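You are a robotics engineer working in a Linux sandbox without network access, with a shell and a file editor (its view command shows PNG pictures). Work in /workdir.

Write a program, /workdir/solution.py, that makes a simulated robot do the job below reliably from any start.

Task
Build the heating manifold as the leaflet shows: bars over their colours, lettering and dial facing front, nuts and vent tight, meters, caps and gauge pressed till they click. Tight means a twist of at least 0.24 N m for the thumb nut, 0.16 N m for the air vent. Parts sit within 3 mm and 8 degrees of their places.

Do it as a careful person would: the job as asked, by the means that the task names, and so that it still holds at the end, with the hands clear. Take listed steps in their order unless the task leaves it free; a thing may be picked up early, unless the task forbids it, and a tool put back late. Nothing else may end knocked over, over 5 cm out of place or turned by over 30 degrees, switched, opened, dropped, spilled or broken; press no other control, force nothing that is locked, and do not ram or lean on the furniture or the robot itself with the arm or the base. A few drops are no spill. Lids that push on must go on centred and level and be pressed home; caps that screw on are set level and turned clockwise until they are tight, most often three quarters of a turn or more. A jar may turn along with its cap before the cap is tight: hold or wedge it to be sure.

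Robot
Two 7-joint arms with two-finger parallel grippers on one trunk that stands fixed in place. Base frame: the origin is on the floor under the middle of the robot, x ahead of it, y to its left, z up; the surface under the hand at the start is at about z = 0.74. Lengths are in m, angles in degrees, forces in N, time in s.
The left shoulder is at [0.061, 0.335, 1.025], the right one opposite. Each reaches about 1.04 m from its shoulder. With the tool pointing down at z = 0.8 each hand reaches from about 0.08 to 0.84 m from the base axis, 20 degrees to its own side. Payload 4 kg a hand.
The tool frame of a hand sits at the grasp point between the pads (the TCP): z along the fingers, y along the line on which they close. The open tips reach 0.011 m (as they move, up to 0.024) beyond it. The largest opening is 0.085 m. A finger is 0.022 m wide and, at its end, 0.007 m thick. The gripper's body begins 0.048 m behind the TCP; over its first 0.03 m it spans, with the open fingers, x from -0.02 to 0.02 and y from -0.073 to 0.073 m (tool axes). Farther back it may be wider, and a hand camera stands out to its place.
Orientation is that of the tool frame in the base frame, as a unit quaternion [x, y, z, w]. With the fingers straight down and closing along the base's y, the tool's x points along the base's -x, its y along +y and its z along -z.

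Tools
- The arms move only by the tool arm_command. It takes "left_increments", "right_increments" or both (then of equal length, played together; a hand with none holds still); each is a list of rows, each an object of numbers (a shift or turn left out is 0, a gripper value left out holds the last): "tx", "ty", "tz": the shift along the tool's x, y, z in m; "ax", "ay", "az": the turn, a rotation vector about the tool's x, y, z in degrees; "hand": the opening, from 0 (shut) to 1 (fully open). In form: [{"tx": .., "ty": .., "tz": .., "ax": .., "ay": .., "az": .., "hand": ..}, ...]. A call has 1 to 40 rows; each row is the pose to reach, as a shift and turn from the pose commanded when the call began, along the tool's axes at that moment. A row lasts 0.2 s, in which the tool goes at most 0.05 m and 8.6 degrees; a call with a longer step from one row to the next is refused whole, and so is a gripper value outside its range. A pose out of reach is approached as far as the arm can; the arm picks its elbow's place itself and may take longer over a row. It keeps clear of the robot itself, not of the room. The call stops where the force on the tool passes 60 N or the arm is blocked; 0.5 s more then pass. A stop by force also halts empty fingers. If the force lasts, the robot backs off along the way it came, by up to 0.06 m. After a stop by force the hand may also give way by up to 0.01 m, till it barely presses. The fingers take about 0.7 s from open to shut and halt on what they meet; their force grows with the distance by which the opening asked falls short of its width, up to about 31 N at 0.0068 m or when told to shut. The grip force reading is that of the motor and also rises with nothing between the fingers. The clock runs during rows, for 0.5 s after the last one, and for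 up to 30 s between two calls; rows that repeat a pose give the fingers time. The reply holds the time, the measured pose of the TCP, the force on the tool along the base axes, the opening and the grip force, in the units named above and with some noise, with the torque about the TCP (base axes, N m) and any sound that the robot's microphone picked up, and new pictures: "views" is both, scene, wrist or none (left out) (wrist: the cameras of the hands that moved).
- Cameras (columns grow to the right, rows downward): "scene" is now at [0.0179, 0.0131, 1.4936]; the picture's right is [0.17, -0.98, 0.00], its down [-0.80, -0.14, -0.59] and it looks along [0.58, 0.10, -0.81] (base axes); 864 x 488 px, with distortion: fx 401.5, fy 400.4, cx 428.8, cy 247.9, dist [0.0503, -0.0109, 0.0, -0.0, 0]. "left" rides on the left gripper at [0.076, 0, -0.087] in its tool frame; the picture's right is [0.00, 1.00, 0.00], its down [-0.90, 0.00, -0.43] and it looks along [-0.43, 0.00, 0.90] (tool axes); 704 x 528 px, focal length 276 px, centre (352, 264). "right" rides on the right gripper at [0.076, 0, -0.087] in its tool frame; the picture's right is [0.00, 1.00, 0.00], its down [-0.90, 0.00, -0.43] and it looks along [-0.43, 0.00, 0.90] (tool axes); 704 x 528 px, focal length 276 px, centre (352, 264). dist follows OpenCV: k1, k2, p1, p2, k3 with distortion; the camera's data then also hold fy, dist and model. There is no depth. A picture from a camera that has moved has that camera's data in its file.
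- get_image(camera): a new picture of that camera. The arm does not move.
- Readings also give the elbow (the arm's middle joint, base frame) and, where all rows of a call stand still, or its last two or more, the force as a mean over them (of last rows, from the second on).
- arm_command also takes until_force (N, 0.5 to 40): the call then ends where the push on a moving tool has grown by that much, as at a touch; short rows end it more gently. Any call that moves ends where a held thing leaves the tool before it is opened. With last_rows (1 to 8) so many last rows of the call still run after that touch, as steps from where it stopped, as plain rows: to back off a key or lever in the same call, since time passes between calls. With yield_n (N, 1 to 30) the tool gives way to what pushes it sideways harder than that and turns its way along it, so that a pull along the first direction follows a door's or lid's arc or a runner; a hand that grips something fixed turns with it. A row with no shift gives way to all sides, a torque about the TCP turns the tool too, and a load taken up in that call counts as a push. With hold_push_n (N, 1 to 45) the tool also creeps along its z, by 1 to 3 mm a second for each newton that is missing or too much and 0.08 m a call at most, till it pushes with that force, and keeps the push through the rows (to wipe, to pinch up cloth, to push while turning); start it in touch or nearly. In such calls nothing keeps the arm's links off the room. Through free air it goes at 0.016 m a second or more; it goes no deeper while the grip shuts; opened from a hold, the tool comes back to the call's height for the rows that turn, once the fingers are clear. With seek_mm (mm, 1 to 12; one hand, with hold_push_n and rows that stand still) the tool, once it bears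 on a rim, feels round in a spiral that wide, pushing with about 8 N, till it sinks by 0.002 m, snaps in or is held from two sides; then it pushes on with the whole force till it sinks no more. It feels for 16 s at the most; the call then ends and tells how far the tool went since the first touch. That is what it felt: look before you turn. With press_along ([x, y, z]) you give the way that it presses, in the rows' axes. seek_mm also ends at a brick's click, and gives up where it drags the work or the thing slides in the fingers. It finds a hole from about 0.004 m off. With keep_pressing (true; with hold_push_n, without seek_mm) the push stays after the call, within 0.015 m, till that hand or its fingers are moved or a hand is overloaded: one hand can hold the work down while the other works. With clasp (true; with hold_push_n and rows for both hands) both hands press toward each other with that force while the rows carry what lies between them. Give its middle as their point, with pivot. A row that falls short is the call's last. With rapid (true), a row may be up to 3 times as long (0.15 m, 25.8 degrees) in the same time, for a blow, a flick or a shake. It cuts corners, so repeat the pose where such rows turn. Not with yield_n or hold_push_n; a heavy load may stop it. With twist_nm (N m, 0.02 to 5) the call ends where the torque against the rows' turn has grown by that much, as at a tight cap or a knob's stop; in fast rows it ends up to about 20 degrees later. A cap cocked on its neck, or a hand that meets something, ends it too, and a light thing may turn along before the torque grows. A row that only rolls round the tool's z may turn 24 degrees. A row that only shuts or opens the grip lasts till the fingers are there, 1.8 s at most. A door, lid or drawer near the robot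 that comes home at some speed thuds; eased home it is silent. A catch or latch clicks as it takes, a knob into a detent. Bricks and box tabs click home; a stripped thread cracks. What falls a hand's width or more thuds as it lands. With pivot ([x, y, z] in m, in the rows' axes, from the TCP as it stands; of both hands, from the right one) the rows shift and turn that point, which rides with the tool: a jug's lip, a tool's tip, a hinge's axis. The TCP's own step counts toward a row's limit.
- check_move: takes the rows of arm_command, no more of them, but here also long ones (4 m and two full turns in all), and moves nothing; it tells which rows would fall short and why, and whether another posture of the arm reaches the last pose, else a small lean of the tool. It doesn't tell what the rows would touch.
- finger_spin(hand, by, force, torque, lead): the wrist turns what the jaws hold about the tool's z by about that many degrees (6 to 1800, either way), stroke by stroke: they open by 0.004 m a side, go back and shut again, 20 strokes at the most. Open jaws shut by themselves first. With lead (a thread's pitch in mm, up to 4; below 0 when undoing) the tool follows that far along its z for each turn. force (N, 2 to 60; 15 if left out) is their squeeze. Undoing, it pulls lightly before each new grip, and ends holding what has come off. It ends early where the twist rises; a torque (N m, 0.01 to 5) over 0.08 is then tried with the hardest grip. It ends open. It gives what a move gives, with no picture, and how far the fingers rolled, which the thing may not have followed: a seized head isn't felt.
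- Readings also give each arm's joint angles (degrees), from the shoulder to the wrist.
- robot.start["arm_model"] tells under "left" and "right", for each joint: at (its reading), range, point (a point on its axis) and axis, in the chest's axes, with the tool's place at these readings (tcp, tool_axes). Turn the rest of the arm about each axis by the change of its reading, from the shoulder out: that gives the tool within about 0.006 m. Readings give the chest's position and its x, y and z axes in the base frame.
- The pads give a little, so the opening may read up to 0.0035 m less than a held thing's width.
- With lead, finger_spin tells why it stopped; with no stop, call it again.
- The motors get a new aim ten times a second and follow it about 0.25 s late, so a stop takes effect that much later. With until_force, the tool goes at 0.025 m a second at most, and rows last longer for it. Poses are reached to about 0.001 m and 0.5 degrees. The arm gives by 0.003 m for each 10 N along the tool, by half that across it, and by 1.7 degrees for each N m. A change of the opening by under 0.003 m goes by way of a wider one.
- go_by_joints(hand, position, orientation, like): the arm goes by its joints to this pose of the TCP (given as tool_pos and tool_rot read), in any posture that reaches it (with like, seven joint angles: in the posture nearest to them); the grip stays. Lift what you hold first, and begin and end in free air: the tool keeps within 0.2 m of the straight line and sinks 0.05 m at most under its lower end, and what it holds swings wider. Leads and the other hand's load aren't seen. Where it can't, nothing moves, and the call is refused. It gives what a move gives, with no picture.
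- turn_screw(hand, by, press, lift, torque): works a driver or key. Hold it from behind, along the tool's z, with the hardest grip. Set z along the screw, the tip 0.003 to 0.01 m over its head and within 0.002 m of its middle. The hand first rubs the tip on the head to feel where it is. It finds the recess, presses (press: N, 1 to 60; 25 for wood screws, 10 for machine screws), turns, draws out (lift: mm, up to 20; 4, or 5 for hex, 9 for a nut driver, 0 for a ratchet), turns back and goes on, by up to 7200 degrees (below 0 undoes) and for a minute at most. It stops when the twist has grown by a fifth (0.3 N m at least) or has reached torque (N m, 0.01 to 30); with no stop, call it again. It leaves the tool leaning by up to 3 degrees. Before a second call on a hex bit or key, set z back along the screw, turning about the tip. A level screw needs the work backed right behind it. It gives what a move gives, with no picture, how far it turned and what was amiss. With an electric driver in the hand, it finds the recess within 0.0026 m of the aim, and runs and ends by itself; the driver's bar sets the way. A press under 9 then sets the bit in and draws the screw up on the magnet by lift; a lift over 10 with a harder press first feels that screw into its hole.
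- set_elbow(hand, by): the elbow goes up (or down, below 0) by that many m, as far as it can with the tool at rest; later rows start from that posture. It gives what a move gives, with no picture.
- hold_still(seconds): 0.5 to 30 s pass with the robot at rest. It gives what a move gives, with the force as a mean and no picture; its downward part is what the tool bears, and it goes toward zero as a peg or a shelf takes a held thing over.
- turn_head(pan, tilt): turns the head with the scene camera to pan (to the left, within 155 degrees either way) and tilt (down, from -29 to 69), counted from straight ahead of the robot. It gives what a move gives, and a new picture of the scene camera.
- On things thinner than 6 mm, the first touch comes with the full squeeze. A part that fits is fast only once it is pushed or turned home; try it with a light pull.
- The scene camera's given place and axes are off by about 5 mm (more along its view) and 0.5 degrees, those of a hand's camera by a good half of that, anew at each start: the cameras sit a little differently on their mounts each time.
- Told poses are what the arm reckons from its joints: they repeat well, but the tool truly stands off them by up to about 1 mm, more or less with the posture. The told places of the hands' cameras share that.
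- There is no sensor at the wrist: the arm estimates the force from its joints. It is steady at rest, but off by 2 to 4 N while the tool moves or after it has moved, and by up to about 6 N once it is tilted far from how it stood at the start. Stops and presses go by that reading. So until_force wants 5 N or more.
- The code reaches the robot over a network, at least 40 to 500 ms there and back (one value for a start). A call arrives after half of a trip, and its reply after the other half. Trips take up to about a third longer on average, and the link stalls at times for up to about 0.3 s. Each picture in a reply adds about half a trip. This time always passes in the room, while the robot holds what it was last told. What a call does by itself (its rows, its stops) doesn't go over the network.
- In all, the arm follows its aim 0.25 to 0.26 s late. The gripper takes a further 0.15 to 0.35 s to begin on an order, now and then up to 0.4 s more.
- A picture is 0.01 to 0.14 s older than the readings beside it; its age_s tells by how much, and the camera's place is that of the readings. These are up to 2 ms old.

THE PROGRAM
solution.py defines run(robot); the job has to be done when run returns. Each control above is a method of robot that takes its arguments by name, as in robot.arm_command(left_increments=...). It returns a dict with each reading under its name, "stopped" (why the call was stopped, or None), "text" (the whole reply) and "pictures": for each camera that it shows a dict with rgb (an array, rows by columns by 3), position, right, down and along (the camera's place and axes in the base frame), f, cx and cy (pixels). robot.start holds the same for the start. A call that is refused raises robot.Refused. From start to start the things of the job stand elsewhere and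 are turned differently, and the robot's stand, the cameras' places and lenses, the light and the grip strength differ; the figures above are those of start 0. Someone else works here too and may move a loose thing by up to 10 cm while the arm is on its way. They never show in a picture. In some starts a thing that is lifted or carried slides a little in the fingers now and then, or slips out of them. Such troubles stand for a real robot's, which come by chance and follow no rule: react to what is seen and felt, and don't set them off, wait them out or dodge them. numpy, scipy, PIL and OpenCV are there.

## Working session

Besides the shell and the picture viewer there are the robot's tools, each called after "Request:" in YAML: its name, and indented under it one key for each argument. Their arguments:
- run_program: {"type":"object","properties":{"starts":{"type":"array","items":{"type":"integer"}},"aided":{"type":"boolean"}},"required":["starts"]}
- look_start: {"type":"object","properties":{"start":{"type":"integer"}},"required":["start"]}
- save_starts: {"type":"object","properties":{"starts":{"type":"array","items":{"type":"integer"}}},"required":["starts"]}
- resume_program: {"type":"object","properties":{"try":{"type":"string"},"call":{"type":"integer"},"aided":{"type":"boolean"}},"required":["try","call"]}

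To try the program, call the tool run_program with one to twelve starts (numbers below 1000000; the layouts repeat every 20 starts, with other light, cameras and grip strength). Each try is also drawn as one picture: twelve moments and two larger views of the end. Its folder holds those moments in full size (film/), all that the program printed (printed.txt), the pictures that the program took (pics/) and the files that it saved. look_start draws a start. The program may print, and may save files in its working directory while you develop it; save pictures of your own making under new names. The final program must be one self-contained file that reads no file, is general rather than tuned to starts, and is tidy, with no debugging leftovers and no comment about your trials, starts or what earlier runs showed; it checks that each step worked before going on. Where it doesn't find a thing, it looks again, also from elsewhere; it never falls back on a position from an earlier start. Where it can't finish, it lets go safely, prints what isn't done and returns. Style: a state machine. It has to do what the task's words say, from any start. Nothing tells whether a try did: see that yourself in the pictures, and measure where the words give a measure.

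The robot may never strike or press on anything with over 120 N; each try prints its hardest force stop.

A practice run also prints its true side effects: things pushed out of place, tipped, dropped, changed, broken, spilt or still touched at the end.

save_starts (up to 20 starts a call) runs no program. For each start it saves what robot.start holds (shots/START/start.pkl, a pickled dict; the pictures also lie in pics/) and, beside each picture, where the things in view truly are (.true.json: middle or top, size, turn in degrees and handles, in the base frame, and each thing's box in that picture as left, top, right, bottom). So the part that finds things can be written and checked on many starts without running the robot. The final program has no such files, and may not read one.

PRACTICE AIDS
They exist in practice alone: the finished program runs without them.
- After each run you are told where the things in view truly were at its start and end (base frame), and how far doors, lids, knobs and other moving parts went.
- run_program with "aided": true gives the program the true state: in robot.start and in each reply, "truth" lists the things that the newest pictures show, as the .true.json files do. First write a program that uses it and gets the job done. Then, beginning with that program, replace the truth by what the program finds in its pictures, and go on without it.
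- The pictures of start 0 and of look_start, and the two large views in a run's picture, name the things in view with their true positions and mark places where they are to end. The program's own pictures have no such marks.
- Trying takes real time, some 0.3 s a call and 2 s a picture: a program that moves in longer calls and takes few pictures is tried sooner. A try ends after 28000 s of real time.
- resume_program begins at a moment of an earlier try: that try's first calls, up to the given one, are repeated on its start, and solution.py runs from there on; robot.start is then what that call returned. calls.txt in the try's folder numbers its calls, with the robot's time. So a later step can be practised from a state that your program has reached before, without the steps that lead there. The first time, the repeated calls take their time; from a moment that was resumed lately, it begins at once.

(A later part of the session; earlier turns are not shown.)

```bash
cd /workdir && cat src/a_geom.py src/b_parts.py
```

```text
import copy
import itertools
from dataclasses import dataclass, replace
from functools import lru_cache

import cv2
import numpy as np
from scipy.spatial.transform import Rotation

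# ----------------------------------------------------------------------------
# Poses. Lengths are in mm and angles in degrees; a pose is a 4 x 4 matrix.
# ----------------------------------------------------------------------------

inv = np.linalg.inv
norm = np.linalg.norm


def pose(x=0.0, y=0.0, z=0.0, yaw=0.0, pitch=0.0, roll=0.0):
    a, b, c = np.radians([yaw, pitch, roll])
    ca, sa, cb, sb, cc, sc = np.cos(a), np.sin(a), np.cos(b), np.sin(b), np.cos(c), np.sin(c)
    return np.array([[ca * cb, ca * sb * sc - sa * cc, ca * sb * cc + sa * sc, x],
                     [sa * cb, sa * sb * sc + ca * cc, sa * sb * cc - ca * sc, y],
                     [-sb, cb * sc, cb * cc, z],
                     [0.0, 0.0, 0.0, 1.0]])


def frame(matrix, position):
    result = np.eye(4)
    result[:3, :3] = matrix
    result[:3, 3] = position
    return result


def carry(place, points):
    return np.asarray(points, float) @ place[:3, :3].T + place[:3, 3]


def raised(place, height):
    return pose(z=height) @ place


def tool_pose(x, y, z, yaw, lean=0.0, roll=0.0):
    """Fingers down; at yaw 0 the hand camera is on the robot's side, and a lean points the fingers away from it."""
    return pose(x, y, z, yaw, -lean, roll) @ pose(pitch=180)


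def wrap(angle):
    return (angle + 180.0) % 360.0 - 180.0


def heading(vector):
    return np.degrees(np.arctan2(vector[1], vector[0]))


def yaw_of(place):
    return heading(place[:2, 1]) - 90.0


def tilt_of(place):
    return np.degrees(np.arccos(np.clip(place[2, 2], -1.0, 1.0)))


def alike(a, b, distance, angle):
    step = inv(a) @ b
    return norm(step[:3, 3]) < distance and np.trace(step) > 2 + 2 * np.cos(np.radians(angle))


def apart(a, b):
    """Level distance between two poses."""
    return norm(a[:2, 3] - b[:2, 3])


# ----------------------------------------------------------------------------
# Shapes: unions of convex prisms, for edge matching, hiding and clearance.
# ----------------------------------------------------------------------------

def circle(radius, x=0.0, y=0.0, sides=24, first=0.0):
    angles = np.radians(first + np.arange(sides) * 360.0 / sides)
    return np.c_[x + radius * np.cos(angles), y + radius * np.sin(angles)]


def hexagon(across, x=0.0, y=0.0, first=0.0):
    return circle(across / np.sqrt(3.0), x, y, 6, first)


def rectangle(length, width, x=0.0, y=0.0):
    return np.array([[-1, -1], [1, -1], [1, 1], [-1, 1]]) * [length / 2, width / 2] + [x, y]


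ALONG_X = frame([[0, 0, 1], [1, 0, 0], [0, 1, 0]], 0)   # outline in (y, z), drawn along x
ALONG_Y = frame([[1, 0, 0], [0, 0, -1], [0, 1, 0]], 0)  # outline in (x, z), drawn along -y


class Prism:
    """An outline drawn from `low` to `high`, with further outlines `on` its top and `under` it."""

    def __init__(self, outline, low, high, on=(), under=(), place=np.eye(4), step=2.5):
        outline = cv2.convexHull(np.float32(outline))[:, 0].astype(float)
        count = len(outline)
        sides = np.roll(outline, -1, 0) - outline
        normals = np.c_[sides[:, 1], -sides[:, 0], np.zeros(count)] / norm(sides, axis=1)[:, None]
        offsets = np.r_[(normals[:, :2] * outline).sum(1), high, -low]
        self.normals = np.r_[normals, [[0, 0, 1], [0, 0, -1]]] @ place[:3, :3].T
        self.offsets = offsets + self.normals @ place[:3, 3]
        self.corners = carry(place, [(*p, z) for p in outline for z in (low, high)])
        top, bottom = count, count + 1
        lines = []
        for i, (a, b) in enumerate(zip(outline, np.roll(outline, -1, 0))):
            lines += [((*a, high), (*b, high), i, top, True), ((*a, low), (*b, low), i, bottom, True),
                      ((*a, low), (*a, high), i, (i - 1) % count, count <= 6)]
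        for marks, z, face in ((on, high, top), (under, low, bottom)):
            lines += [((*a, z), (*b, z), face, face, True) for mark in marks for a, b in zip(mark, np.roll(mark, -1, 0))]
        points, tangents, faces, creases = [], [], [], []
        for a, b, one, other, crease in lines:
            run = np.subtract(b, a)
            pieces = max(1, round(norm(run) / step))
            points.append(a + run * ((np.arange(pieces) + 0.5) / pieces)[:, None])
            tangents += [run / norm(run)] * pieces
            faces += [(one, other)] * pieces
            creases += [crease] * pieces
        self.points = carry(place, np.vstack(points))
        self.tangents = np.array(tangents) @ place[:3, :3].T
        self.faces, self.creases = np.array(faces), np.array(creases)

    def moved(self, place):
        other = copy.copy(self)
        other.normals = self.normals @ place[:3, :3].T
        other.offsets = self.offsets + other.normals @ place[:3, 3]
        other.corners, other.points = carry(place, self.corners), carry(place, self.points)
        other.tangents = self.tangents @ place[:3, :3].T
        return other


class Shape:
    """`drawn` prisms give edges to match; `plain` ones only hide things and take up room."""

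    def __init__(self, drawn, plain=()):
        self.drawn, self.plain = list(drawn), list(plain)
        self.prisms = prisms = self.drawn + self.plain
        self.normals = np.vstack([p.normals for p in prisms])
        self.offsets = np.concatenate([p.offsets for p in prisms])
        self.firsts = np.cumsum([0] + [len(p.offsets) for p in prisms[:-1]])
        self.corners = np.vstack([p.corners for p in prisms])
        self.skin = np.vstack([self.corners] + [p.points for p in prisms])
        self.radius = norm(self.corners, axis=1).max()

    def moved(self, place):
        return Shape([p.moved(place) for p in self.drawn], [p.moved(place) for p in self.plain])

    def __add__(self, other):
        return Shape(self.drawn + other.drawn, self.plain + other.plain)

    def edges(self, eye):
        """Points and directions of the edges that show from `eye`."""
        points, tangents = [], []
        for prism in self.drawn:
            front = (prism.normals @ eye > prism.offsets)[prism.faces]
            shown = (front[:, 0] ^ front[:, 1]) | (prism.creases & front.all(1))
            points.append(prism.points[shown])
            tangents.append(prism.tangents[shown])
        points, tangents = np.vstack(points), np.vstack(tangents)
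        free = ~self.hides(eye, points, -0.15)
        return points[free], tangents[free]

    def hides(self, eye, points, margin):
        """Which of the points the shape, grown by `margin`, hides from `eye`."""
        slope = (points - eye) @ self.normals.T
        slope[slope == 0] = 1e-9
        share = (self.offsets + margin - self.normals @ eye) / slope
        enter = np.maximum.reduceat(np.where(slope < 0, share, 0.0), self.firsts, 1)
        leave = np.minimum.reduceat(np.where(slope > 0, share, 1.0), self.firsts, 1)
        return (np.maximum(enter, 0.0) < np.minimum(leave, 1.0)).any(1)

    def gap(self, points):
        """A lower bound of each point's distance from the shape; below 0 inside."""
        return np.maximum.reduceat(points @ self.normals.T - self.offsets, self.firsts, 1).min(1)


# ----------------------------------------------------------------------------
# The gripper and its grips
# ----------------------------------------------------------------------------

FULL_OPENING = 85
INSET = 4.0              # a part is pinched this far from the finger tips
ALL_ROUND, ACROSS = range(0, 360, 15), (0, 180)
LEANS = (0, 10, -10, 20, -20, 30, -30)


def gripper_tip(width):
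    """How far the finger tips reach beyond the TCP at this opening."""
    return np.sqrt(57.15 ** 2 - (width / 2 - 5.4) ** 2) - 32.9


@lru_cache(maxsize=None)
def gripper_shape(width, whole=True):
    """The fingers and the palm; the whole of it includes the wrist and the camera."""
    tip, y = gripper_tip(width), width / 2
    prisms = [Prism(rectangle(40, 80), -100, -47, step=12)]
    if whole:
        prisms += [Prism(circle(42, sides=8), -360, -97, step=30), Prism(rectangle(36, 32, 82), -120, -81, step=12),
                   Prism(rectangle(70, 110, 45), -220, -128, step=30)]
    for side in (1, -1):
        for half, outline in ((11, [(y, tip), (y + 7, tip), (y + 7, tip - 38), (y, tip - 38)]),
                              (8, [(y + 7, tip - 6), (y + 13, tip - 6), (y + 13, tip - 42), (y + 7, tip - 42)]),
                              (14, [(y, tip - 37), (y + 14, tip - 38), (y + 31, tip - 45), (69, tip - 100), (y, -70)]),
                              (19.5, [(y + 1, tip - 44), (y + 12, tip - 44), (22, -85), (6, -85)])):
            prisms.append(Prism(np.array(outline) * [side, 1], -half, half, place=ALONG_X, step=8))
    return Shape([], prisms)


@dataclass(eq=False)
class Grip:
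    place: np.ndarray       # the tool in the part's frame
    width: float            # of the part between the fingers
    opening: int            # of the fingers on their way in and out
    cost: float

    def pinch(self):
        """The middle between the pads' ends, in the tool's frame."""
        return pose(z=gripper_tip(self.width) - INSET)


def grips(width, tip, yaws=ALL_ROUND, leans=LEANS, offsets=(0,), best_lean=0, slack=13):
    """Grips at offsets along a part's x, with the finger tips `tip` above its underside."""
    result = []
    for x, yaw, lean in itertools.product(offsets, yaws, leans):
        slant = np.radians(abs(lean))
        pinch = tool_pose(x, 0, tip + 11 * np.sin(slant) + INSET * np.cos(slant), yaw, lean)
        result.append(Grip(pinch @ pose(z=INSET - gripper_tip(width)), width, round(width + slack),
                           0.06 * (abs(lean) - best_lean) ** 2 + abs(x)))
    return result


# ----------------------------------------------------------------------------
# The kit and its surroundings. A thing's origin is the middle of its underside.
# ----------------------------------------------------------------------------

BENCH_Z = 740.0
ROW_Y = 45.0             # the bars lie this far before and behind the bracket's middle
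STUD_X = 125.0
PORT_X = (-78.0, -28.0, 22.0, 76.0)
CRADLE_Z = 42.0          # the bars' underside above the bench
STAND_Z = 28.0           # the same on their stand
RACK_Z = 5.0             # floor of the rack's holes
RACK_HOLES = [(x, y) for y in (32, -32) for x in (-90, -30, 30, 90)]


@dataclass(eq=False)
class Kind:
    """A sort of thing, in one of the ways in which it can rest."""
    name: str
    shape: Shape
    paint: list                     # colours, each with points that show it
    repeat: int = 0                 # it looks the same after this turn; 0 for a round thing
    grips: list = ()
    signs: list = ()                # the faces that tell its sides apart
    part: "Kind" = None             # the same thing upright
    righting: "Way" = None          # how to turn it toward that
    rest: np.ndarray = None         # the pose of the upright thing in this kind's frame
    twin: tuple = None              # the kind and the pose that give the same outline the other way round

    def __post_init__(self):
        self.part = self.part or self


@dataclass(eq=False)
class Sign:
    """A face at z = 0 of `place`, and how light its middle is beside its rim or, with no rim, beside the bench."""
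    place: np.ndarray
    rim: float
    least: float = -np.inf
    most: float = np.inf


@dataclass(eq=False)
class Way:
    """Held by one of `grips` and let go at `release` from a spot, a part comes to rest there as `result`."""
    grips: list
    release: np.ndarray
    result: Kind


def dots(xs, ys, zs):
    return np.array(list(itertools.product(xs, ys, zs)), float)


def hoops(radius, *heights):
    return np.array([(x, y, z) for z in heights for x, y in circle(radius, sides=8)])


def bracket_kind():
    stripes = [rectangle(220.3, 40.3, 0, side * ROW_Y) for side in (1, -1)]
    prisms = [Prism(rectangle(298.5, 162.8), 2.5, 12, stripes, step=4)]
    for x in (STUD_X, -STUD_X):
        prisms += [Prism(circle(3.8, x, sides=12), 67.5, 97.7), Prism(hexagon(13.8, x, first=30), 12, 67.5)]
        for y in (ROW_Y, -ROW_Y):
            outlines = [rectangle(45.8, 28, y, 26)]
            post = np.array([(16.5, 12), (22.9, 12), (22.9, 60), (19.9, 60), (16.5, 50)])
            outlines += [post * [side, 1] + [y, 0] for side in (1, -1)]
            prisms += [Prism(outline, x - 8.9, x + 8.9, place=ALONG_X, step=4) for outline in outlines]
    along = np.linspace(-106, 106, 8)
    around = np.r_[dots(along, (-88, 88), [6]), dots((-157, 157), (-75, 75), (0, 6))]
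    paint = [("blue", dots(along, (29, 61), [12])), ("red", dots(along, (-29, -61), [12])),
             ("grey", np.r_[dots(along, (-20, 20), [12]), dots((-144, -115, 115, 144), (-76, -45, 45, 76), [12])]),
             ("bench", around)]
    return Kind("bracket", Shape(prisms), paint, 360)


def bar_kind(colour):
    prisms = [Prism(rectangle(272, 31.2), 0, 30.8, step=5)]
    for x, (outer, inner) in zip(PORT_X, [(12.9, 9.25)] * 3 + [(11.25, 6.8)]):
        prisms.append(Prism(circle(outer, x), 30.8, 43.3, [circle(inner, x)]))
    for side in (1, -1):
        prisms.append(Prism(circle(20, 0, 15.8, 16), *sorted((side * 136, side * 145.4)), place=ALONG_X, step=6))
    shape = Shape(prisms, [Prism(rectangle(312, 26), 3, 28, step=8), Prism(rectangle(116, 16, -28), -20, 0, step=8)])
    paint = [(colour, dots((-130, -115, -100, -53, -3, 49, 100, 115, 130), (-11, 11), (6, 26))),
             ("brass", dots((-148, -141, 141, 148), (-9, 9), [20]))]
    return Kind(colour + " bar", shape, paint, 360, grips(32, 8, ACROSS))


def leaflet_kind():
    """The leaflet, from the middle of its foot, with the boxes and the walls that it stands among."""
    board = Prism([(0, 0), (150, 260), (150, 0)], -212, 212, place=ALONG_Y, step=12)
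    room = [Prism(rectangle(200, 1400, 180), 0, 62, step=200), Prism(rectangle(100, 1400, 210), 0, 900, step=200),
            Prism(rectangle(1400, 100, -400, 675), 0, 900, step=200)]
    across = np.linspace(-205, 205, 20)
    paint = [("grey", dots([3], across, [5])), ("bench", dots([-7], across, [0])),
             ("grey", dots([3], (-207, -200, -190, 190, 200, 207), [5])), ("bench", dots((4, 14, 24), (-222, 222), [0]))]
    return Kind("leaflet", Shape([board], room), paint)


def rack_kind():
    shape = Shape([Prism(rectangle(240, 110), 0, 17, [circle(9.5, *hole) for hole in RACK_HOLES[4:7]], step=4)])
    top = dots((-113, -60, 0, 60, 113), (-48, -10, 10, 48), [17])
    around = np.r_[dots((-130, 130), (-40, 0, 40), [8]), dots((-100, -50, 0, 50), (-65, 70), [8])]
    return Kind("rack", shape, [("wood", top), ("bench", around)], 180)


def strap_kind():
    shape = Shape([Prism(rectangle(135, 20), 5.7, 15.7, [circle(4.8)], [circle(4.8)], step=4),
                   *(Prism(rectangle(5.5, 20, x), 0, 5.7) for x in (-64.75, 64.75))])
    paint = [("grey", dots((-66, -63, -45, -20, 20, 45, 63, 66), (-7, 7), (8, 14))),
             ("bench", np.r_[dots((-78, -74, 74, 78), (-4, 4), [10]), dots((-50, 50), (-22, 22), [10])])]
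    return Kind("strap", shape, paint, 180, grips(20, 3, ACROSS, offsets=(0, 25, -25, 45, -45)))


BRACKET, LEAFLET, RACK, STRAP = bracket_kind(), leaflet_kind(), rack_kind(), strap_kind()
RED_BAR, BLUE_BAR = bar_kind("red"), bar_kind("blue")
LEAFLET_STEPS = Shape([], [Prism(rectangle(10, 424, x - 5), 0, x * 260 / 150, step=200) for x in range(10, 151, 10)]
                      + LEAFLET.shape.plain[:1])
STAND = Kind("stand", Shape([], [Prism(rectangle(250, 70), 0, STAND_Z, step=8)]), [])
NUT = Kind("thumb nut", Shape([Prism(circle(8.5, sides=16), 0, 5.8, under=[circle(4.26, sides=12)]),
                               Prism(circle(15.5), 5.8, 17.7, [circle(4.26, sides=12)])]),
           [("grey", hoops(12, 8, 15))], 0, grips(31, 4))
INSERT = Kind("insert", Shape([Prism(circle(8.55, sides=16), 0, 12.7), Prism(hexagon(20), 12.7, 24, step=1.5)],
                              [Prism(circle(1.7, sides=6), 24, 30)]),
              [("brass", hoops(6.5, 4, 14, 22))], 60, grips(20, 14.5, range(30, 390, 60)))
CAP = Kind("cap", Shape([Prism(circle(16.8), 0, 36.5, under=[circle(13.1)])]),
           [("blue", hoops(13, 5, 20, 34))], 0, grips(33.6, 16),
           [Sign(pose(pitch=180), 14.5, most=0.78), Sign(pose(z=37), 14.5, least=0.78)])
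COLLAR = Kind("collar", Shape([Prism(circle(16.8), 0, 24, [circle(13.1)], [circle(13.1)])]),
              [("red", hoops(15, 6, 14, 22))], 0, grips(33.6, 8))
METER = Kind("meter", Shape([Prism(circle(8.55, sides=16), 0, 12), Prism(hexagon(22), 12, 22, step=1.5),
                             Prism(circle(8, sides=16), 22, 60)]),
             [("glass", hoops(5, 36, 46, 56)), ("brass", hoops(9, 17))], 60, grips(16, 23.5))
VENT = Kind("air vent", Shape([Prism(circle(6.3, sides=12), 0, 12), Prism(circle(14), 21, 55),
                               Prism(circle(3.6, sides=12), 55, 63.5)], [Prism(circle(10, sides=12), 12, 21)]),
            [("brass", hoops(11, 25, 38, 51))], 0, grips(31, 31))
GAUGE = Kind("gauge", Shape([Prism(circle(6.3, sides=12), 0, 12), Prism(circle(8, sides=12), 12, 26),
                             Prism(circle(22.8, 0, 48), -11, 11, place=ALONG_Y)]),
             [("grey", dots((-13, 0, 13), (-7, 7), (36, 48, 60))), ("brass", hoops(4, 3, 20))], 360, grips(22, 38, ACROSS),
             [Sign(pose(0, -11, 48, roll=90), 0, least=0.95), Sign(pose(0, 11, 48, roll=-90), 0, most=0.95)])
SCATTERED = (STRAP, NUT, INSERT, CAP, COLLAR)
RACKED = [(kind, pose(*hole, RACK_Z, 30 * (kind is METER)))
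          for kind, hole in zip((METER, METER, METER, GAUGE, VENT), RACK_HOLES[:4] + RACK_HOLES[7:])]


def fallen(kind, name, rest, repeat, plain_grips, righting=None):
    """The kind as it is when its upright frame lies at `rest`."""
    paint = [(colour, carry(rest, points)) for colour, points in kind.paint]
    signs = [replace(sign, place=rest @ sign.place) for sign in kind.signs]
    return Kind(f"{kind.name} {name}", kind.shape.moved(rest), paint, repeat, plain_grips, signs, kind, righting, rest)


def quarter_turn(width, tip):
    """Grips that lean toward -x, so that a part can be turned with that side up."""
    return grips(width, tip, [0], (45, 30, 20), best_lean=45) + grips(width, tip, [180], (-45, -60), best_lean=45)


def lying(kind, width, axis, waist, pitch=-90, spin=0, name="on its side"):
    """A part on its side, its top toward -x; `axis` is the height of the point `waist` above its foot."""
    rest = pose(z=axis, pitch=pitch) @ pose(z=-waist, yaw=spin)
    tip, length = max(2.0, axis - 12), kind.shape.corners[:, 2].max()
    across = grips(width, tip, ACROSS) + grips(width, tip, ACROSS, offsets=(6, -6), slack=7)
    aslant = [replace(grip, cost=grip.cost + 20) for grip in grips(width, tip, (25, 155, 205, 335), slack=20)]
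    along = grips(length, tip, (90, 270), offsets=[waist - length / 2], best_lean=-10) if pitch < -80 else []
    return fallen(kind, name, rest, 360, across + aslant + along, Way(quarter_turn(width, tip), inv(rest), kind))


def upturned(side, width, height, tip):
    """A round part on its head. It is righted by way of its `side`."""
    rest = pose(z=height, pitch=180)
    return fallen(side.part, "upside down", rest, 0, grips(width, tip),
                  Way(quarter_turn(width, tip), side.rest @ inv(rest), side))


LYING_CAP, LYING_NUT = lying(CAP, 33.6, 16.8, 20), lying(NUT, 31, 15.5, 12)
UPTURNED_CAP = upturned(LYING_CAP, 33.6, 37, 9)
DIAL_UP = lying(GAUGE, 45.5, 11, 48, spin=90, name="on its back")
DIAL_DOWN = lying(GAUGE, 45.5, 11, 48, spin=-90, name="on its face")
CAP.twin, UPTURNED_CAP.twin, LYING_CAP.twin = (UPTURNED_CAP, pose()), (CAP, pose()), (LYING_CAP, pose(3.5, yaw=180))
GAUGE.twin, DIAL_UP.twin, DIAL_DOWN.twin = (GAUGE, pose(yaw=180)), (DIAL_DOWN, pose()), (DIAL_UP, pose())
FALLEN = [
    LYING_CAP, UPTURNED_CAP, LYING_NUT, upturned(LYING_NUT, 31, 17.7, 2), lying(NUT, 31, 14.6, 12, -41, name="askew"),
    lying(COLLAR, 33.6, 16.8, 14), lying(INSERT, 21.5, 10, 18), lying(METER, 16, 9.7, 38, -94), lying(VENT, 31, 15, 38), DIAL_UP,
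    fallen(STRAP, "on its side", pose(0, -10.7, 10, roll=-90), 360, grips(10, 6, ACROSS, offsets=(0, 30, -30)),
           Way(grips(10, 12, ACROSS, [0], (0, 30, -30), slack=7), pose(0, 10, 0, roll=54) @ pose(0, 10.7), STRAP)),
    fallen(STRAP, "upside down", pose(z=15.7, pitch=180), 180, STRAP.grips,
           Way(quarter_turn(20, 1.5), pose(-44, 0, 65.5, pitch=110) @ pose(z=-5), STRAP)),
]
```

```bash
cd /workdir && cat src/c_vision.py
```

```text
# ----------------------------------------------------------------------------
# Pictures: finding things by their colours and fitting shapes to their edges
# ----------------------------------------------------------------------------

def camera_place(picture):
    axes = Rotation.from_matrix(np.array([picture["right"], picture["down"], picture["along"]]).T)
    return frame(axes.as_matrix(), 1000 * np.array(picture["position"]))


class View:
    """A picture, the place of its camera, and the shapes that stand in the way, each with its pose."""

    def __init__(self, picture, place, blockers=(), bench_tint=None):
        self.place, self.blockers = place, list(blockers)
        self.focal = np.array([picture["f"], picture.get("fy", picture["f"])])
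        self.centre = np.array([picture["cx"], picture["cy"]]) - 0.5
        self.dist = np.array(picture.get("dist", np.zeros(5)), float)
        rgb = np.float32(picture["rgb"])
        self.size = np.array(rgb.shape[1::-1])
        self.lab = cv2.GaussianBlur(cv2.cvtColor(rgb / 255, cv2.COLOR_RGB2Lab), (0, 0), 0.6)
        logs = np.log(cv2.GaussianBlur(rgb, (0, 0), 0.7) + 4)
        tints = logs[..., ::2] - logs[..., 1:2]
        if bench_tint is None:
            pixels, shown = self.sees(carry(inv(place), dots(range(280, 700, 10), range(-500, 500, 10), [BENCH_Z])))
            bench_tint = np.median(self.read(tints, pixels[shown]), 0)
        self.bench_tint = bench_tint
        red, blue = np.moveaxis(tints - bench_tint, 2, 0)
        self.colours = {"bench": (abs(red) < 0.07) & (abs(blue) < 0.11),
                        "wood": (red > 0.06) & (red < 0.35) & (blue < 0.0),
                        "grey": (red < 0.03) & (red > -0.3) & (blue > 0.11) & (blue < 0.5),
                        "glass": (red < 0.2) & (blue > 0.06) & (blue < 0.5),
                        "blue": (blue > 0.5) | (red < -0.3) & (blue > 0.3),
                        "red": (red > 0.3) & (blue > -0.2),
                        "brass": blue < -0.25}
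        self.light = self.lab[..., 0] / np.median(self.lab[..., 0][self.colours["bench"]])
        self.colours["edge"] = cv2.dilate(cv2.Canny(np.uint8(self.lab + [0, 128, 128]), 6, 14, L2gradient=True), None) > 0

    def read(self, image, pixels):
        columns, rows = np.moveaxis(np.clip(np.rint(pixels), 0, self.size - 1).astype(int), -1, 0)
        return image[rows, columns]

    def pixels(self, points):
        """Pixels of points given in the camera's frame."""
        flat = points[..., :2] / np.maximum(points[..., 2:], 1.0)
        if self.dist.any():
            r2 = np.minimum((flat ** 2).sum(-1, keepdims=True), 4.0)
            flat = flat * (1 + r2 * (self.dist[0] + r2 * (self.dist[1] + r2 * self.dist[4])))
        return self.centre + self.focal * flat

    def project(self, points):
        return self.pixels(carry(inv(self.place), points))

    def scale(self, place):
        """Pixels to the mm at this pose."""
        return self.focal[0] / norm(place[:3, 3] - self.place[:3, 3])

    def sees(self, points, blockers=()):
        """Pixels of points given in the camera's frame, and which of them are in plain sight."""
        pixels = self.pixels(points)
        shown = (points[:, 2] > 10) & (pixels > 3).all(1) & (pixels < self.size - 4).all(1)
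        for shape, place in self.blockers + list(blockers):
            relative = inv(place) @ self.place
            shown[shown] = ~shape.hides(relative[:3, 3], carry(relative, points[shown]), 1.0)
        return pixels, shown

    def cover(self, shapes, grown=0):
        """The pixels that the shapes cover, grown by so many pixels."""
        mask = np.zeros(self.size[::-1], np.uint8)
        for shape, place in shapes:
            for prism in shape.prisms:
                corners = carry(inv(self.place) @ place, prism.corners)
                if corners[:, 2].min() > 5:
                    cv2.fillConvexPoly(mask, cv2.convexHull(np.int32(np.rint(self.pixels(corners)))), 1)
        return cv2.dilate(mask, cv2.getStructuringElement(cv2.MORPH_ELLIPSE, (2 * grown + 1,) * 2)) > 0

    def clear(self, shapes=()):
        """The pixels that neither the hands nor these shapes cover."""
        mask = ~self.cover(self.blockers, 4) & ~self.cover(shapes, 2)
        mask[[0, -1]] = mask[:, [0, -1]] = False
        return mask

    def outline(self, shape, relative, blockers=()):
        """The visible edge points of a shape at `relative` to the camera, their pixels and normals."""
        points, tangents = shape.edges(inv(relative)[:3, 3])
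        pixels, shown = self.sees(carry(relative, points), blockers)
        points, tangents, pixels = points[shown], tangents[shown], pixels[shown]
        run = self.pixels(carry(relative, points + 0.5 * tangents)) - pixels
        return points, pixels, run[:, ::-1] * [1, -1] / np.maximum(norm(run, axis=1), 1e-9)[:, None]

    def nearest_edges(self, pixels, normals, reach):
        """How far along each normal the picture has an edge, and how clear it is (0 to 1)."""
        steps = np.arange(-reach - 1, reach + 1.01, 0.5)
        spots = np.float32(pixels[:, None] + steps[None, :, None] * normals[:, None])
        profile = cv2.remap(self.lab, spots, None, cv2.INTER_LINEAR, borderMode=cv2.BORDER_REPLICATE)
        slope = norm(profile[:, 2:] - profile[:, :-2], axis=2)
        middle, steps = slope[:, 1:-1], steps[2:-2]
        peak = (middle >= slope[:, :-2]) & (middle >= slope[:, 2:])
        best = np.argmax(peak * middle * np.exp(-(steps / reach) ** 2), 1)
        rows = np.arange(len(best))
        a, b, c = slope[rows, best], slope[rows, best + 1], slope[rows, best + 2]
        offsets = steps[best] + 0.25 * (a - c) / np.minimum(a - 2 * b + c, -1e-6)
        return np.clip(offsets, -reach, reach), peak[rows, best] * b * b / (b * b + 9)


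def align(shape, terms, spread, farthest, blockers=()):
    """Fit unknowns x so that the shape's edges lie on those of the pictures, up to `farthest` pixels off.

    Each term is a view and a function of x that gives the shape's pose in its camera's frame.
    Returns x and the share of the edges that found a match.
    """
    x, weights = np.zeros(len(spread)), 1 / np.maximum(spread, 1e-4) ** 2
    for reach in [*farthest * 0.75 ** np.arange(np.log(1.7 / farthest) / np.log(0.75)), 1.5, 1.5]:
        slopes, offsets, clear = [], [], []
        for view, relative in terms:
            points, pixels, normals = view.outline(shape, relative(x), blockers)
            if len(points):
                offset, clearness = view.nearest_edges(pixels, normals, reach)
                shifts = [view.pixels(carry(relative(x + 0.01 * unit), points)) - pixels for unit in np.eye(len(x))]
                slopes.append((np.array(shifts) * normals).sum(2).T / 0.01)
                offsets.append(offset)
                clear.append(clearness)
        if sum(map(len, offsets)) < 12:
            return x, 0.0
        trust = np.concatenate([each * min(1, 50 / len(each)) for each in clear])
        slopes, offsets, clear = np.vstack(slopes), np.concatenate(offsets), np.concatenate(clear)
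        step = np.zeros(len(x))
        for _ in range(6):
            weighted = slopes.T * (trust / (1 + ((offsets - slopes @ step) / (0.3 * reach)) ** 2))
            step = np.linalg.solve(weighted @ slopes + np.diag(weights), weighted @ offsets - weights * x)
        x = x + step
    return x, np.mean(clear * (np.abs(offsets - slopes @ step) < 1.2))


def fit(views, shape, place, spread, reach, blockers=()):
    """The pose within about `reach` of `place` at which the shape matches best, and how well.

    `spread` tells how unsure x, y, z, yaw, pitch and roll are, in the shape's own axes.
    """
    terms = [(view, lambda x, start=inv(view.place) @ place: start @ pose(*x)) for view in views]
    x, quality = align(shape, terms, spread, max(4.0, reach * views[0].scale(place)), blockers)
    return place @ pose(*x), quality


def best_fit(views, shape, places, *arguments):
    return max((fit(views, shape, place, *arguments) for place in places), key=lambda result: result[1])


def colour_share(sights, colour, points):
    """For each row of points, the share that has this colour; a sight is a view and its clear pixels."""
    seen = hits = 0
    for view, clear in sights:
        pixels = view.project(points)
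        shown = view.read(clear, pixels)
        seen, hits = seen + shown.sum(-1), hits + (shown & view.read(view.colours[colour], pixels)).sum(-1)
    return hits / np.maximum(seen, 0.6 * points.shape[-2])


def candidates(sights, kind, rests, spots, least):
    """The best poses of a kind by its colours, trying each resting pose at each spot."""
    rows = []
    for number, rest in enumerate(rests):
        paint = [(colour, carry(rest, points)) for colour, points in kind.paint]
        chosen = spots[colour_share(sights, paint[0][0], spots[:, None] + paint[0][1][::5]) > least / 2]
        scores = np.mean([colour_share(sights, colour, chosen[:, None] + points) for colour, points in paint], 0)
        rows.append(np.c_[scores, np.full(len(scores), number), chosen + rest[:3, 3]][scores >= least])
    rows, places = np.vstack(rows), []
    while len(rows) and len(places) < 12:
        best = rows[np.argmax(rows[:, 0])]
        distances = norm(rows[:, 2:] - best[2:], axis=1)
        as_good = rows[(distances < 14) & (rows[:, 0] > best[0] - 0.02)]
        number = as_good[np.argmin(norm(as_good[:, 2:] - as_good[:, 2:].mean(0), axis=1)), 1]
        places.append(frame(rests[int(number)][:3, :3], as_good[as_good[:, 1] == number, 2:].mean(0)))
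        rows = rows[distances > 0.7 * kind.shape.radius]
    return places


def sense(view, kind, place):
    """How well the sides that face the camera look as they should, from -1 to 1; 0 if none does."""
    votes = []
    for sign in kind.signs:
        face = inv(view.place) @ place @ sign.place
        facing = -face[:3, 2] @ face[:3, 3] / norm(face[:3, 3])
        pixels, shown = view.sees(carry(face, np.r_[hoops(4, 0), hoops(8, 0), hoops(sign.rim, 0)]))
        light = view.read(view.light, pixels)
        ratio = np.median(light[:16]) / (np.median(light[16:]) if sign.rim else 1)
        if facing > 0.15 and shown.mean() > 0.8:
            votes.append(min(1, (facing - 0.15) / 0.3) * np.clip(min(ratio - sign.least, sign.most - ratio) / 0.15, -1, 1))
    return np.mean(votes) if votes else 0.0


def stands_out(view, clear, kind, place):
    """How well the kind at this pose matches a patch of its colour with bare bench around it (0 to 1)."""
    scale = view.scale(place)
    inner, outer = (view.cover([(kind.shape, place)], int(grown)) for grown in (1.5 + scale, 3 + 3.5 * scale))
    ring = outer & ~inner
    bare = (ring & clear & view.colours["bench"]).sum() / max((ring & clear).sum(), 0.5 * ring.sum(), 1)
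    colour, points = kind.paint[0]
    points = carry(place, points)[None]
    body = colour_share([(view, clear)], colour, points) + 1 - colour_share([(view, clear)], "bench", points)
    return min(bare, body[0] / 2)
```

```bash
cd /workdir && cat src/d_bench.py
```

```text
# ----------------------------------------------------------------------------
# What stands on the bench
# ----------------------------------------------------------------------------

CELL = 5                 # of the height map
LEVELS = (0, 12, 17, 28, 73, 83)   # of the bench, the bracket's plate, the rack, the stand, the bars and their ports
NOWHERE = pose(2000)     # stands for the pose of what has not been seen yet


@dataclass(eq=False)
class Thing:
    kind: Kind
    place: np.ndarray
    holder: "Thing" = None          # the bracket, rack or stand with which it goes; itself if it lies on one by chance

    def root(self):
        return self.holder or self

    def footprint(self):
        return cv2.convexHull(np.float32(carry(self.place, self.kind.shape.corners)[:, :2]))

    def overlaps(self, other):
        return cv2.intersectConvexConvex(self.footprint(), other.footprint())[0] > 100

    def right_way_round(self, view, known):
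        """This thing or its twin, as the picture tells, or else as it was known to be."""
        if not self.kind.twin:
            return self
        twin = Thing(self.kind.twin[0], self.place @ self.kind.twin[1])
        return max((self, twin), key=lambda thing: sense(view, thing.kind, thing.place) + 0.4 * any(
            old.kind is thing.kind and alike(old.place, thing.place, 15, 90 if old.kind.repeat else 180) for old in known))

    def blends(self, other, view):
        """Whether the two cover much the same part of a picture."""
        hulls = [cv2.convexHull(np.float32(view.project(carry(thing.place, thing.kind.shape.corners))))
                 for thing in (self, other)]
        return cv2.intersectConvexConvex(*hulls)[0] > 0.5 * min(map(cv2.contourArea, hulls))


def turns(kind, step):
    return [pose(yaw=yaw) for yaw in np.arange(0, kind.repeat or 1, step)]


def spun(kind, place):
    """The pose changed about the thing's middle in the ways that its colours may not tell apart."""
    middle, changes = pose(*kind.paint[0][1].mean(0)[:2]), turns(kind, 20)
    if kind.repeat and kind.shape.radius > 35:
        nudges = (pose(), pose(6), pose(-6), pose(yaw=400 / kind.shape.radius), pose(yaw=-400 / kind.shape.radius))
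        changes = [turn @ nudge for turn in turns(kind, 180) for nudge in nudges]
    return [place @ middle @ change @ inv(middle) for change in changes]


def cells(points):
    """Column and row of each point in the height map."""
    return np.int32(np.clip(np.rint(points[:, :2] / CELL) + [0, 200], 0, [239, 399]))


class Bench:
    def __init__(self):
        self.leaflet, self.bracket, self.rack = NOWHERE, Thing(BRACKET, NOWHERE), Thing(RACK, NOWHERE)
        bars = [Thing(kind, raised(NOWHERE, STAND_Z), Thing(STAND, NOWHERE)) for kind in (RED_BAR, BLUE_BAR)]
        self.things = [self.bracket, self.rack, *bars, *(bar.holder for bar in bars),
                       *(Thing(kind, NOWHERE @ slot, self.rack) for kind, slot in RACKED)]
        self.missing = [self.rack, *(bar.holder for bar in bars)]   # holders that have to be found
        self.astray = set()                                         # parts that may have fallen over

    def located(self):
        return [thing for thing in self.things if thing.root() not in self.missing]

    def shapes(self, *without):
        return [(thing.kind.shape, thing.place) for thing in self.located() if thing not in without]

    def loose(self):
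        return [thing for thing in self.things if thing.kind.grips and not thing.holder]

    def shift(self, thing, place):
        """Note a thing's new pose; all that goes with it follows. Returns the change."""
        change = place @ inv(thing.place)
        for other in self.things:
            if other.root() is thing.root():
                other.place = change @ other.place
        return change

    # -- room

    def floor(self, step):
        """Spots of the bench that the leaflet, the boxes and the walls leave free."""
        spots = dots(range(-660, 76, step), range(-620, 612, step), [0])
        return carry(self.leaflet, spots[(spots[:, 0] < -8) | (abs(spots[:, 1]) > 218)])

    def relief(self, *without):
        """A map of how high things reach."""
        heights = np.full((400, 240), BENCH_Z, np.float32)
        solids = [carry(place, prism.corners) for shape, place in self.shapes(*without) + [(LEAFLET_STEPS, self.leaflet)]
                  for prism in shape.prisms]
        for corners in sorted(solids, key=lambda corners: corners[:, 2].max()):
            cv2.fillConvexPoly(heights, cv2.convexHull(cells(corners)), float(corners[:, 2].max()))
        return heights

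    def free_spots(self, thing):
        """A few places with room around them, as near to both arms as may be."""
        room = CELL * cv2.distanceTransform(np.uint8(self.relief(thing) <= BENCH_Z), cv2.DIST_L2, 5)
        spots = dots(range(350, 700, 10), range(-350, 351, 10), [BENCH_Z])
        room = room[tuple(cells(spots).T[::-1])] - norm(thing.kind.shape.corners[:, :2], axis=1).max()
        cost = norm(abs(spots[:, :2]) + [-60, 335], axis=1) + 5 * np.maximum(70 - room, 0)
        chosen = []
        for spot in spots[room > 20][np.argsort(cost[room > 20])]:
            if len(chosen) < 3 and all(norm(spot - other) > 110 for other in chosen):
                chosen.append(spot)
        return chosen

    def way_out(self, thing):
        """The pose nearby at which a thing has the most room on the level that it rests on."""
        room = CELL * cv2.distanceTransform(np.uint8(self.relief(thing) < thing.place[2, 3] + 5), cv2.DIST_L2, 5)
        outline = carry(thing.place, thing.kind.shape.skin)
        shifts = np.vstack([hoops(distance, 0) @ pose(yaw=yaw)[:3, :3] for distance in (15, 25, 40) for yaw in (0, 15, 30)])
        scores = [min(room[tuple(cells(outline + shift).T[::-1])].min(), 35) - 0.1 * norm(shift) for shift in shifts]
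        return pose(*shifts[np.argmax(scores)]) @ thing.place

    def gaps(self, shape, place, *without):
        """How far the hand's shape at this pose stays from each thing near it."""
        gaps = [LEAFLET.shape.gap(carry(inv(self.leaflet) @ place, shape.skin)).min()]
        extent = norm(shape.corners @ place[:2, :3].T, axis=1).max()
        for other, where in self.shapes(*without):
            if apart(place, where) < other.radius + extent:
                relative = inv(where) @ place
                gaps.append(min(other.gap(carry(relative, shape.skin)).min(),
                                shape.gap(carry(inv(relative), other.skin)).min()))
        return np.array(gaps)

    # -- finding things

    def clear(self, view, *without):
        """The pixels that no known thing but these covers."""
        return view.clear(self.shapes(*without) + [(Shape(LEAFLET.shape.drawn), self.leaflet)])

    def find_missing(self, views):
        """Look for the missing holders, each as a whole with what it holds."""
        for root in list(self.missing):
            group = [(thing.kind, inv(root.place) @ thing.place) for thing in self.things if thing.root() is root]
            shape = sum((kind.shape.moved(place) for kind, place in group[1:]), group[0][0].shape.moved(group[0][1]))
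            paint = [(colour, carry(place, points)) for kind, place in group if kind.shape.radius > 100
                     for colour, points in kind.paint]
            whole = Kind("whole", shape, paint, 360 if root is self.bracket else 180)
            sights = [(view, self.clear(view, *self.loose())) for view in views]
            fits = [best_fit([min(views, key=lambda view: apart(view.place, place))], shape,
                             [place, place @ pose(yaw=180)], (6, 6, 0, 3), 12, self.shapes(*self.loose()))
                    for place in [root.place, *candidates(sights, whole, turns(whole, 5), self.floor(7), 0.55)[:3]]]
            place, quality = max(fits, key=lambda result: result[1])
            if quality > 0.55:
                self.shift(root, place)
                self.missing.remove(root)

    def track(self, view, thing, reach, blockers=()):
        """Fit a large thing to a picture, within `reach` of its known pose; returns the change, or None."""
        place, quality = fit([view], thing.kind.shape, thing.place, (reach / 2, reach / 2, 1, reach / 8), reach,
                             self.shapes(thing) + list(blockers))
        return self.shift(thing, place) if quality > 0.38 else None

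    def match(self, view, thing, spread, heights=(0,)):
        """Where a picture shows a part in a holder near its known pose, or that much higher; None if it doesn't."""
        kind, (colour, points) = thing.kind, thing.kind.paint[0]
        best, least = None, 0.3
        for height, yaw in itertools.product(heights, (0, 20, -20) if kind.repeat == 60 else (0,)):
            place, quality = fit([view], kind.shape, thing.place @ pose(z=height, yaw=yaw),
                                 (*spread, 6 * bool(kind.repeat)), 4, self.shapes(thing))
            score = quality * colour_share([(view, view.clear())], colour, carry(place, points)) - 0.08 * bool(height)
            if score > least:
                best, least = place, score
        return best

    def check_rack(self, view, kinds):
        """Look whether parts of these kinds stand in their holes."""
        for kind, slot in RACKED:
            thing = Thing(kind, self.rack.place @ slot, self.rack)
            vacant = all(apart(thing.place, other.place) > 15 for other in self.things)
            if kind in kinds and vacant and self.match(view, thing, (2, 2, 0)) is not None:
                self.things.append(thing)

    def guesses(self, view, clear):
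        """Kinds and poses that the colours of a picture suggest. Fallen parts are only told from nearby."""
        spots = self.floor(3)
        busy = cv2.dilate(np.uint8(clear & ~view.colours["bench"]), np.ones((5, 5)))
        spots = spots[view.read(busy, view.project(spots + [0, 0, 12])) > 0]
        distances = norm(spots - view.place[:3, 3], axis=1)
        for kind in (*SCATTERED, *(kind for kind in (METER, VENT, GAUGE, *FALLEN) if kind.part in self.astray)):
            near = distances < (520 if kind in SCATTERED else min(420, 1.7 * (view.place[2, 3] - BENCH_Z)))
            rests = turns(kind, 4 if kind.part is STRAP else 12 if kind.repeat > 60 else 60)
            for place in candidates([(view, clear)], kind, rests, spots[near], 0.55):
                yield from ((kind, seed) for seed in spun(kind, place))

    def notice(self, view):
        """Bring the loose parts up to date with a picture; returns those that it shows."""
        known, clear = self.shapes(*self.loose()), self.clear(view, *self.loose())
        for thing in self.loose():
            if colour_share([(view, clear)], "bench", carry(thing.place, thing.kind.paint[0][1])) > 0.7:
                self.things.remove(thing)
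        loose, found = self.loose(), []
        for kind, place in [(old.kind, old.place) for old in loose] + [*self.guesses(view, clear)]:
            whole = view.sees(carry(inv(view.place) @ place, kind.shape.skin[::3]))[1].mean() > 0.8
            if whole and stands_out(view, clear, kind, place) > 0.5:
                place, quality = fit([view], kind.shape, place, (3, 3, 0, 10 * bool(kind.repeat)), 4, known)
                distinct = stands_out(view, clear, kind, place)
                least = 0.6 if kind.part is STRAP and STRAP in self.astray else 0.7
                if quality > 0.5 and distinct > least and quality + distinct > least + 0.7:
                    thing = Thing(kind, place).right_way_round(view, loose)
                    familiar = any(old.kind is thing.kind and apart(old.place, place) < 5 for old in loose)
                    found.append((quality + distinct + 0.1 * sense(view, thing.kind, thing.place) + 0.05 * familiar, thing))
        fresh = []
        for _, thing in sorted(found, key=lambda entry: -entry[0]):
            rivals = fresh + [old for old in loose if thing.kind.righting and old.kind.part is not thing.kind.part]
            if not any(thing.overlaps(other) or thing.blends(other, view) for other in rivals):
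                fresh.append(thing)
        self.things = [old for old in self.things if old not in loose or not any(map(old.overlaps, fresh))] + fresh
        return fresh

    def find_perched(self, views, part, around):
        """Look in two pictures for a part that has come to rest on something, or against it."""
        relief, known, found = self.relief(), self.shapes(), []
        spots = dots(*[np.arange(-130, 131, 1.6)] * 2, [0]) + [*around[:2], 0]
        spots = spots[cv2.dilate(relief, np.ones((15, 15)))[tuple(cells(spots).T[::-1])] > BENCH_Z]
        heights = relief[tuple(cells(spots).T[::-1])]
        for level in BENCH_Z + np.array(LEVELS):
            higher = [(Shape([prism]), place) for shape, place in known for prism in shape.prisms
                      if carry(place, prism.corners)[:, 2].max() > level + 14]
            sights = [(view, view.clear(higher)) for view in views]
            for kind in (part, *(kind for kind in FALLEN if kind.part is part)):
                rim, (colour, points) = kind.shape.edges(np.array([0, 0, 600.0]))[0], kind.paint[0]
                traced = replace(kind, paint=[(colour, points), ("edge", rim[::len(rim) // 30 + 1])])
                rests = turns(kind, 300 / kind.shape.radius)
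                for place in candidates(sights, traced, rests, spots[abs(heights - level) < 3] + [0, 0, level], 0.72)[:5]:
                    place, quality = best_fit(views, kind.shape, spun(kind, place), (3, 3, 3, 10, 5, 5), 4, known)
                    shares = [colour_share([sight], colour, carry(place, points)) for sight in sights]
                    inside = min(shape.gap(carry(inv(where) @ place, kind.shape.skin)).min() for shape, where in known)
                    if quality > 0.65 and min(shares) > 0.6 and inside > -4:
                        found.append((quality, Thing(kind, place).right_way_round(views[0], [])))
        if found:
            thing = max(found, key=lambda entry: entry[0])[1]
            thing.holder = thing
            self.things.append(thing)
```

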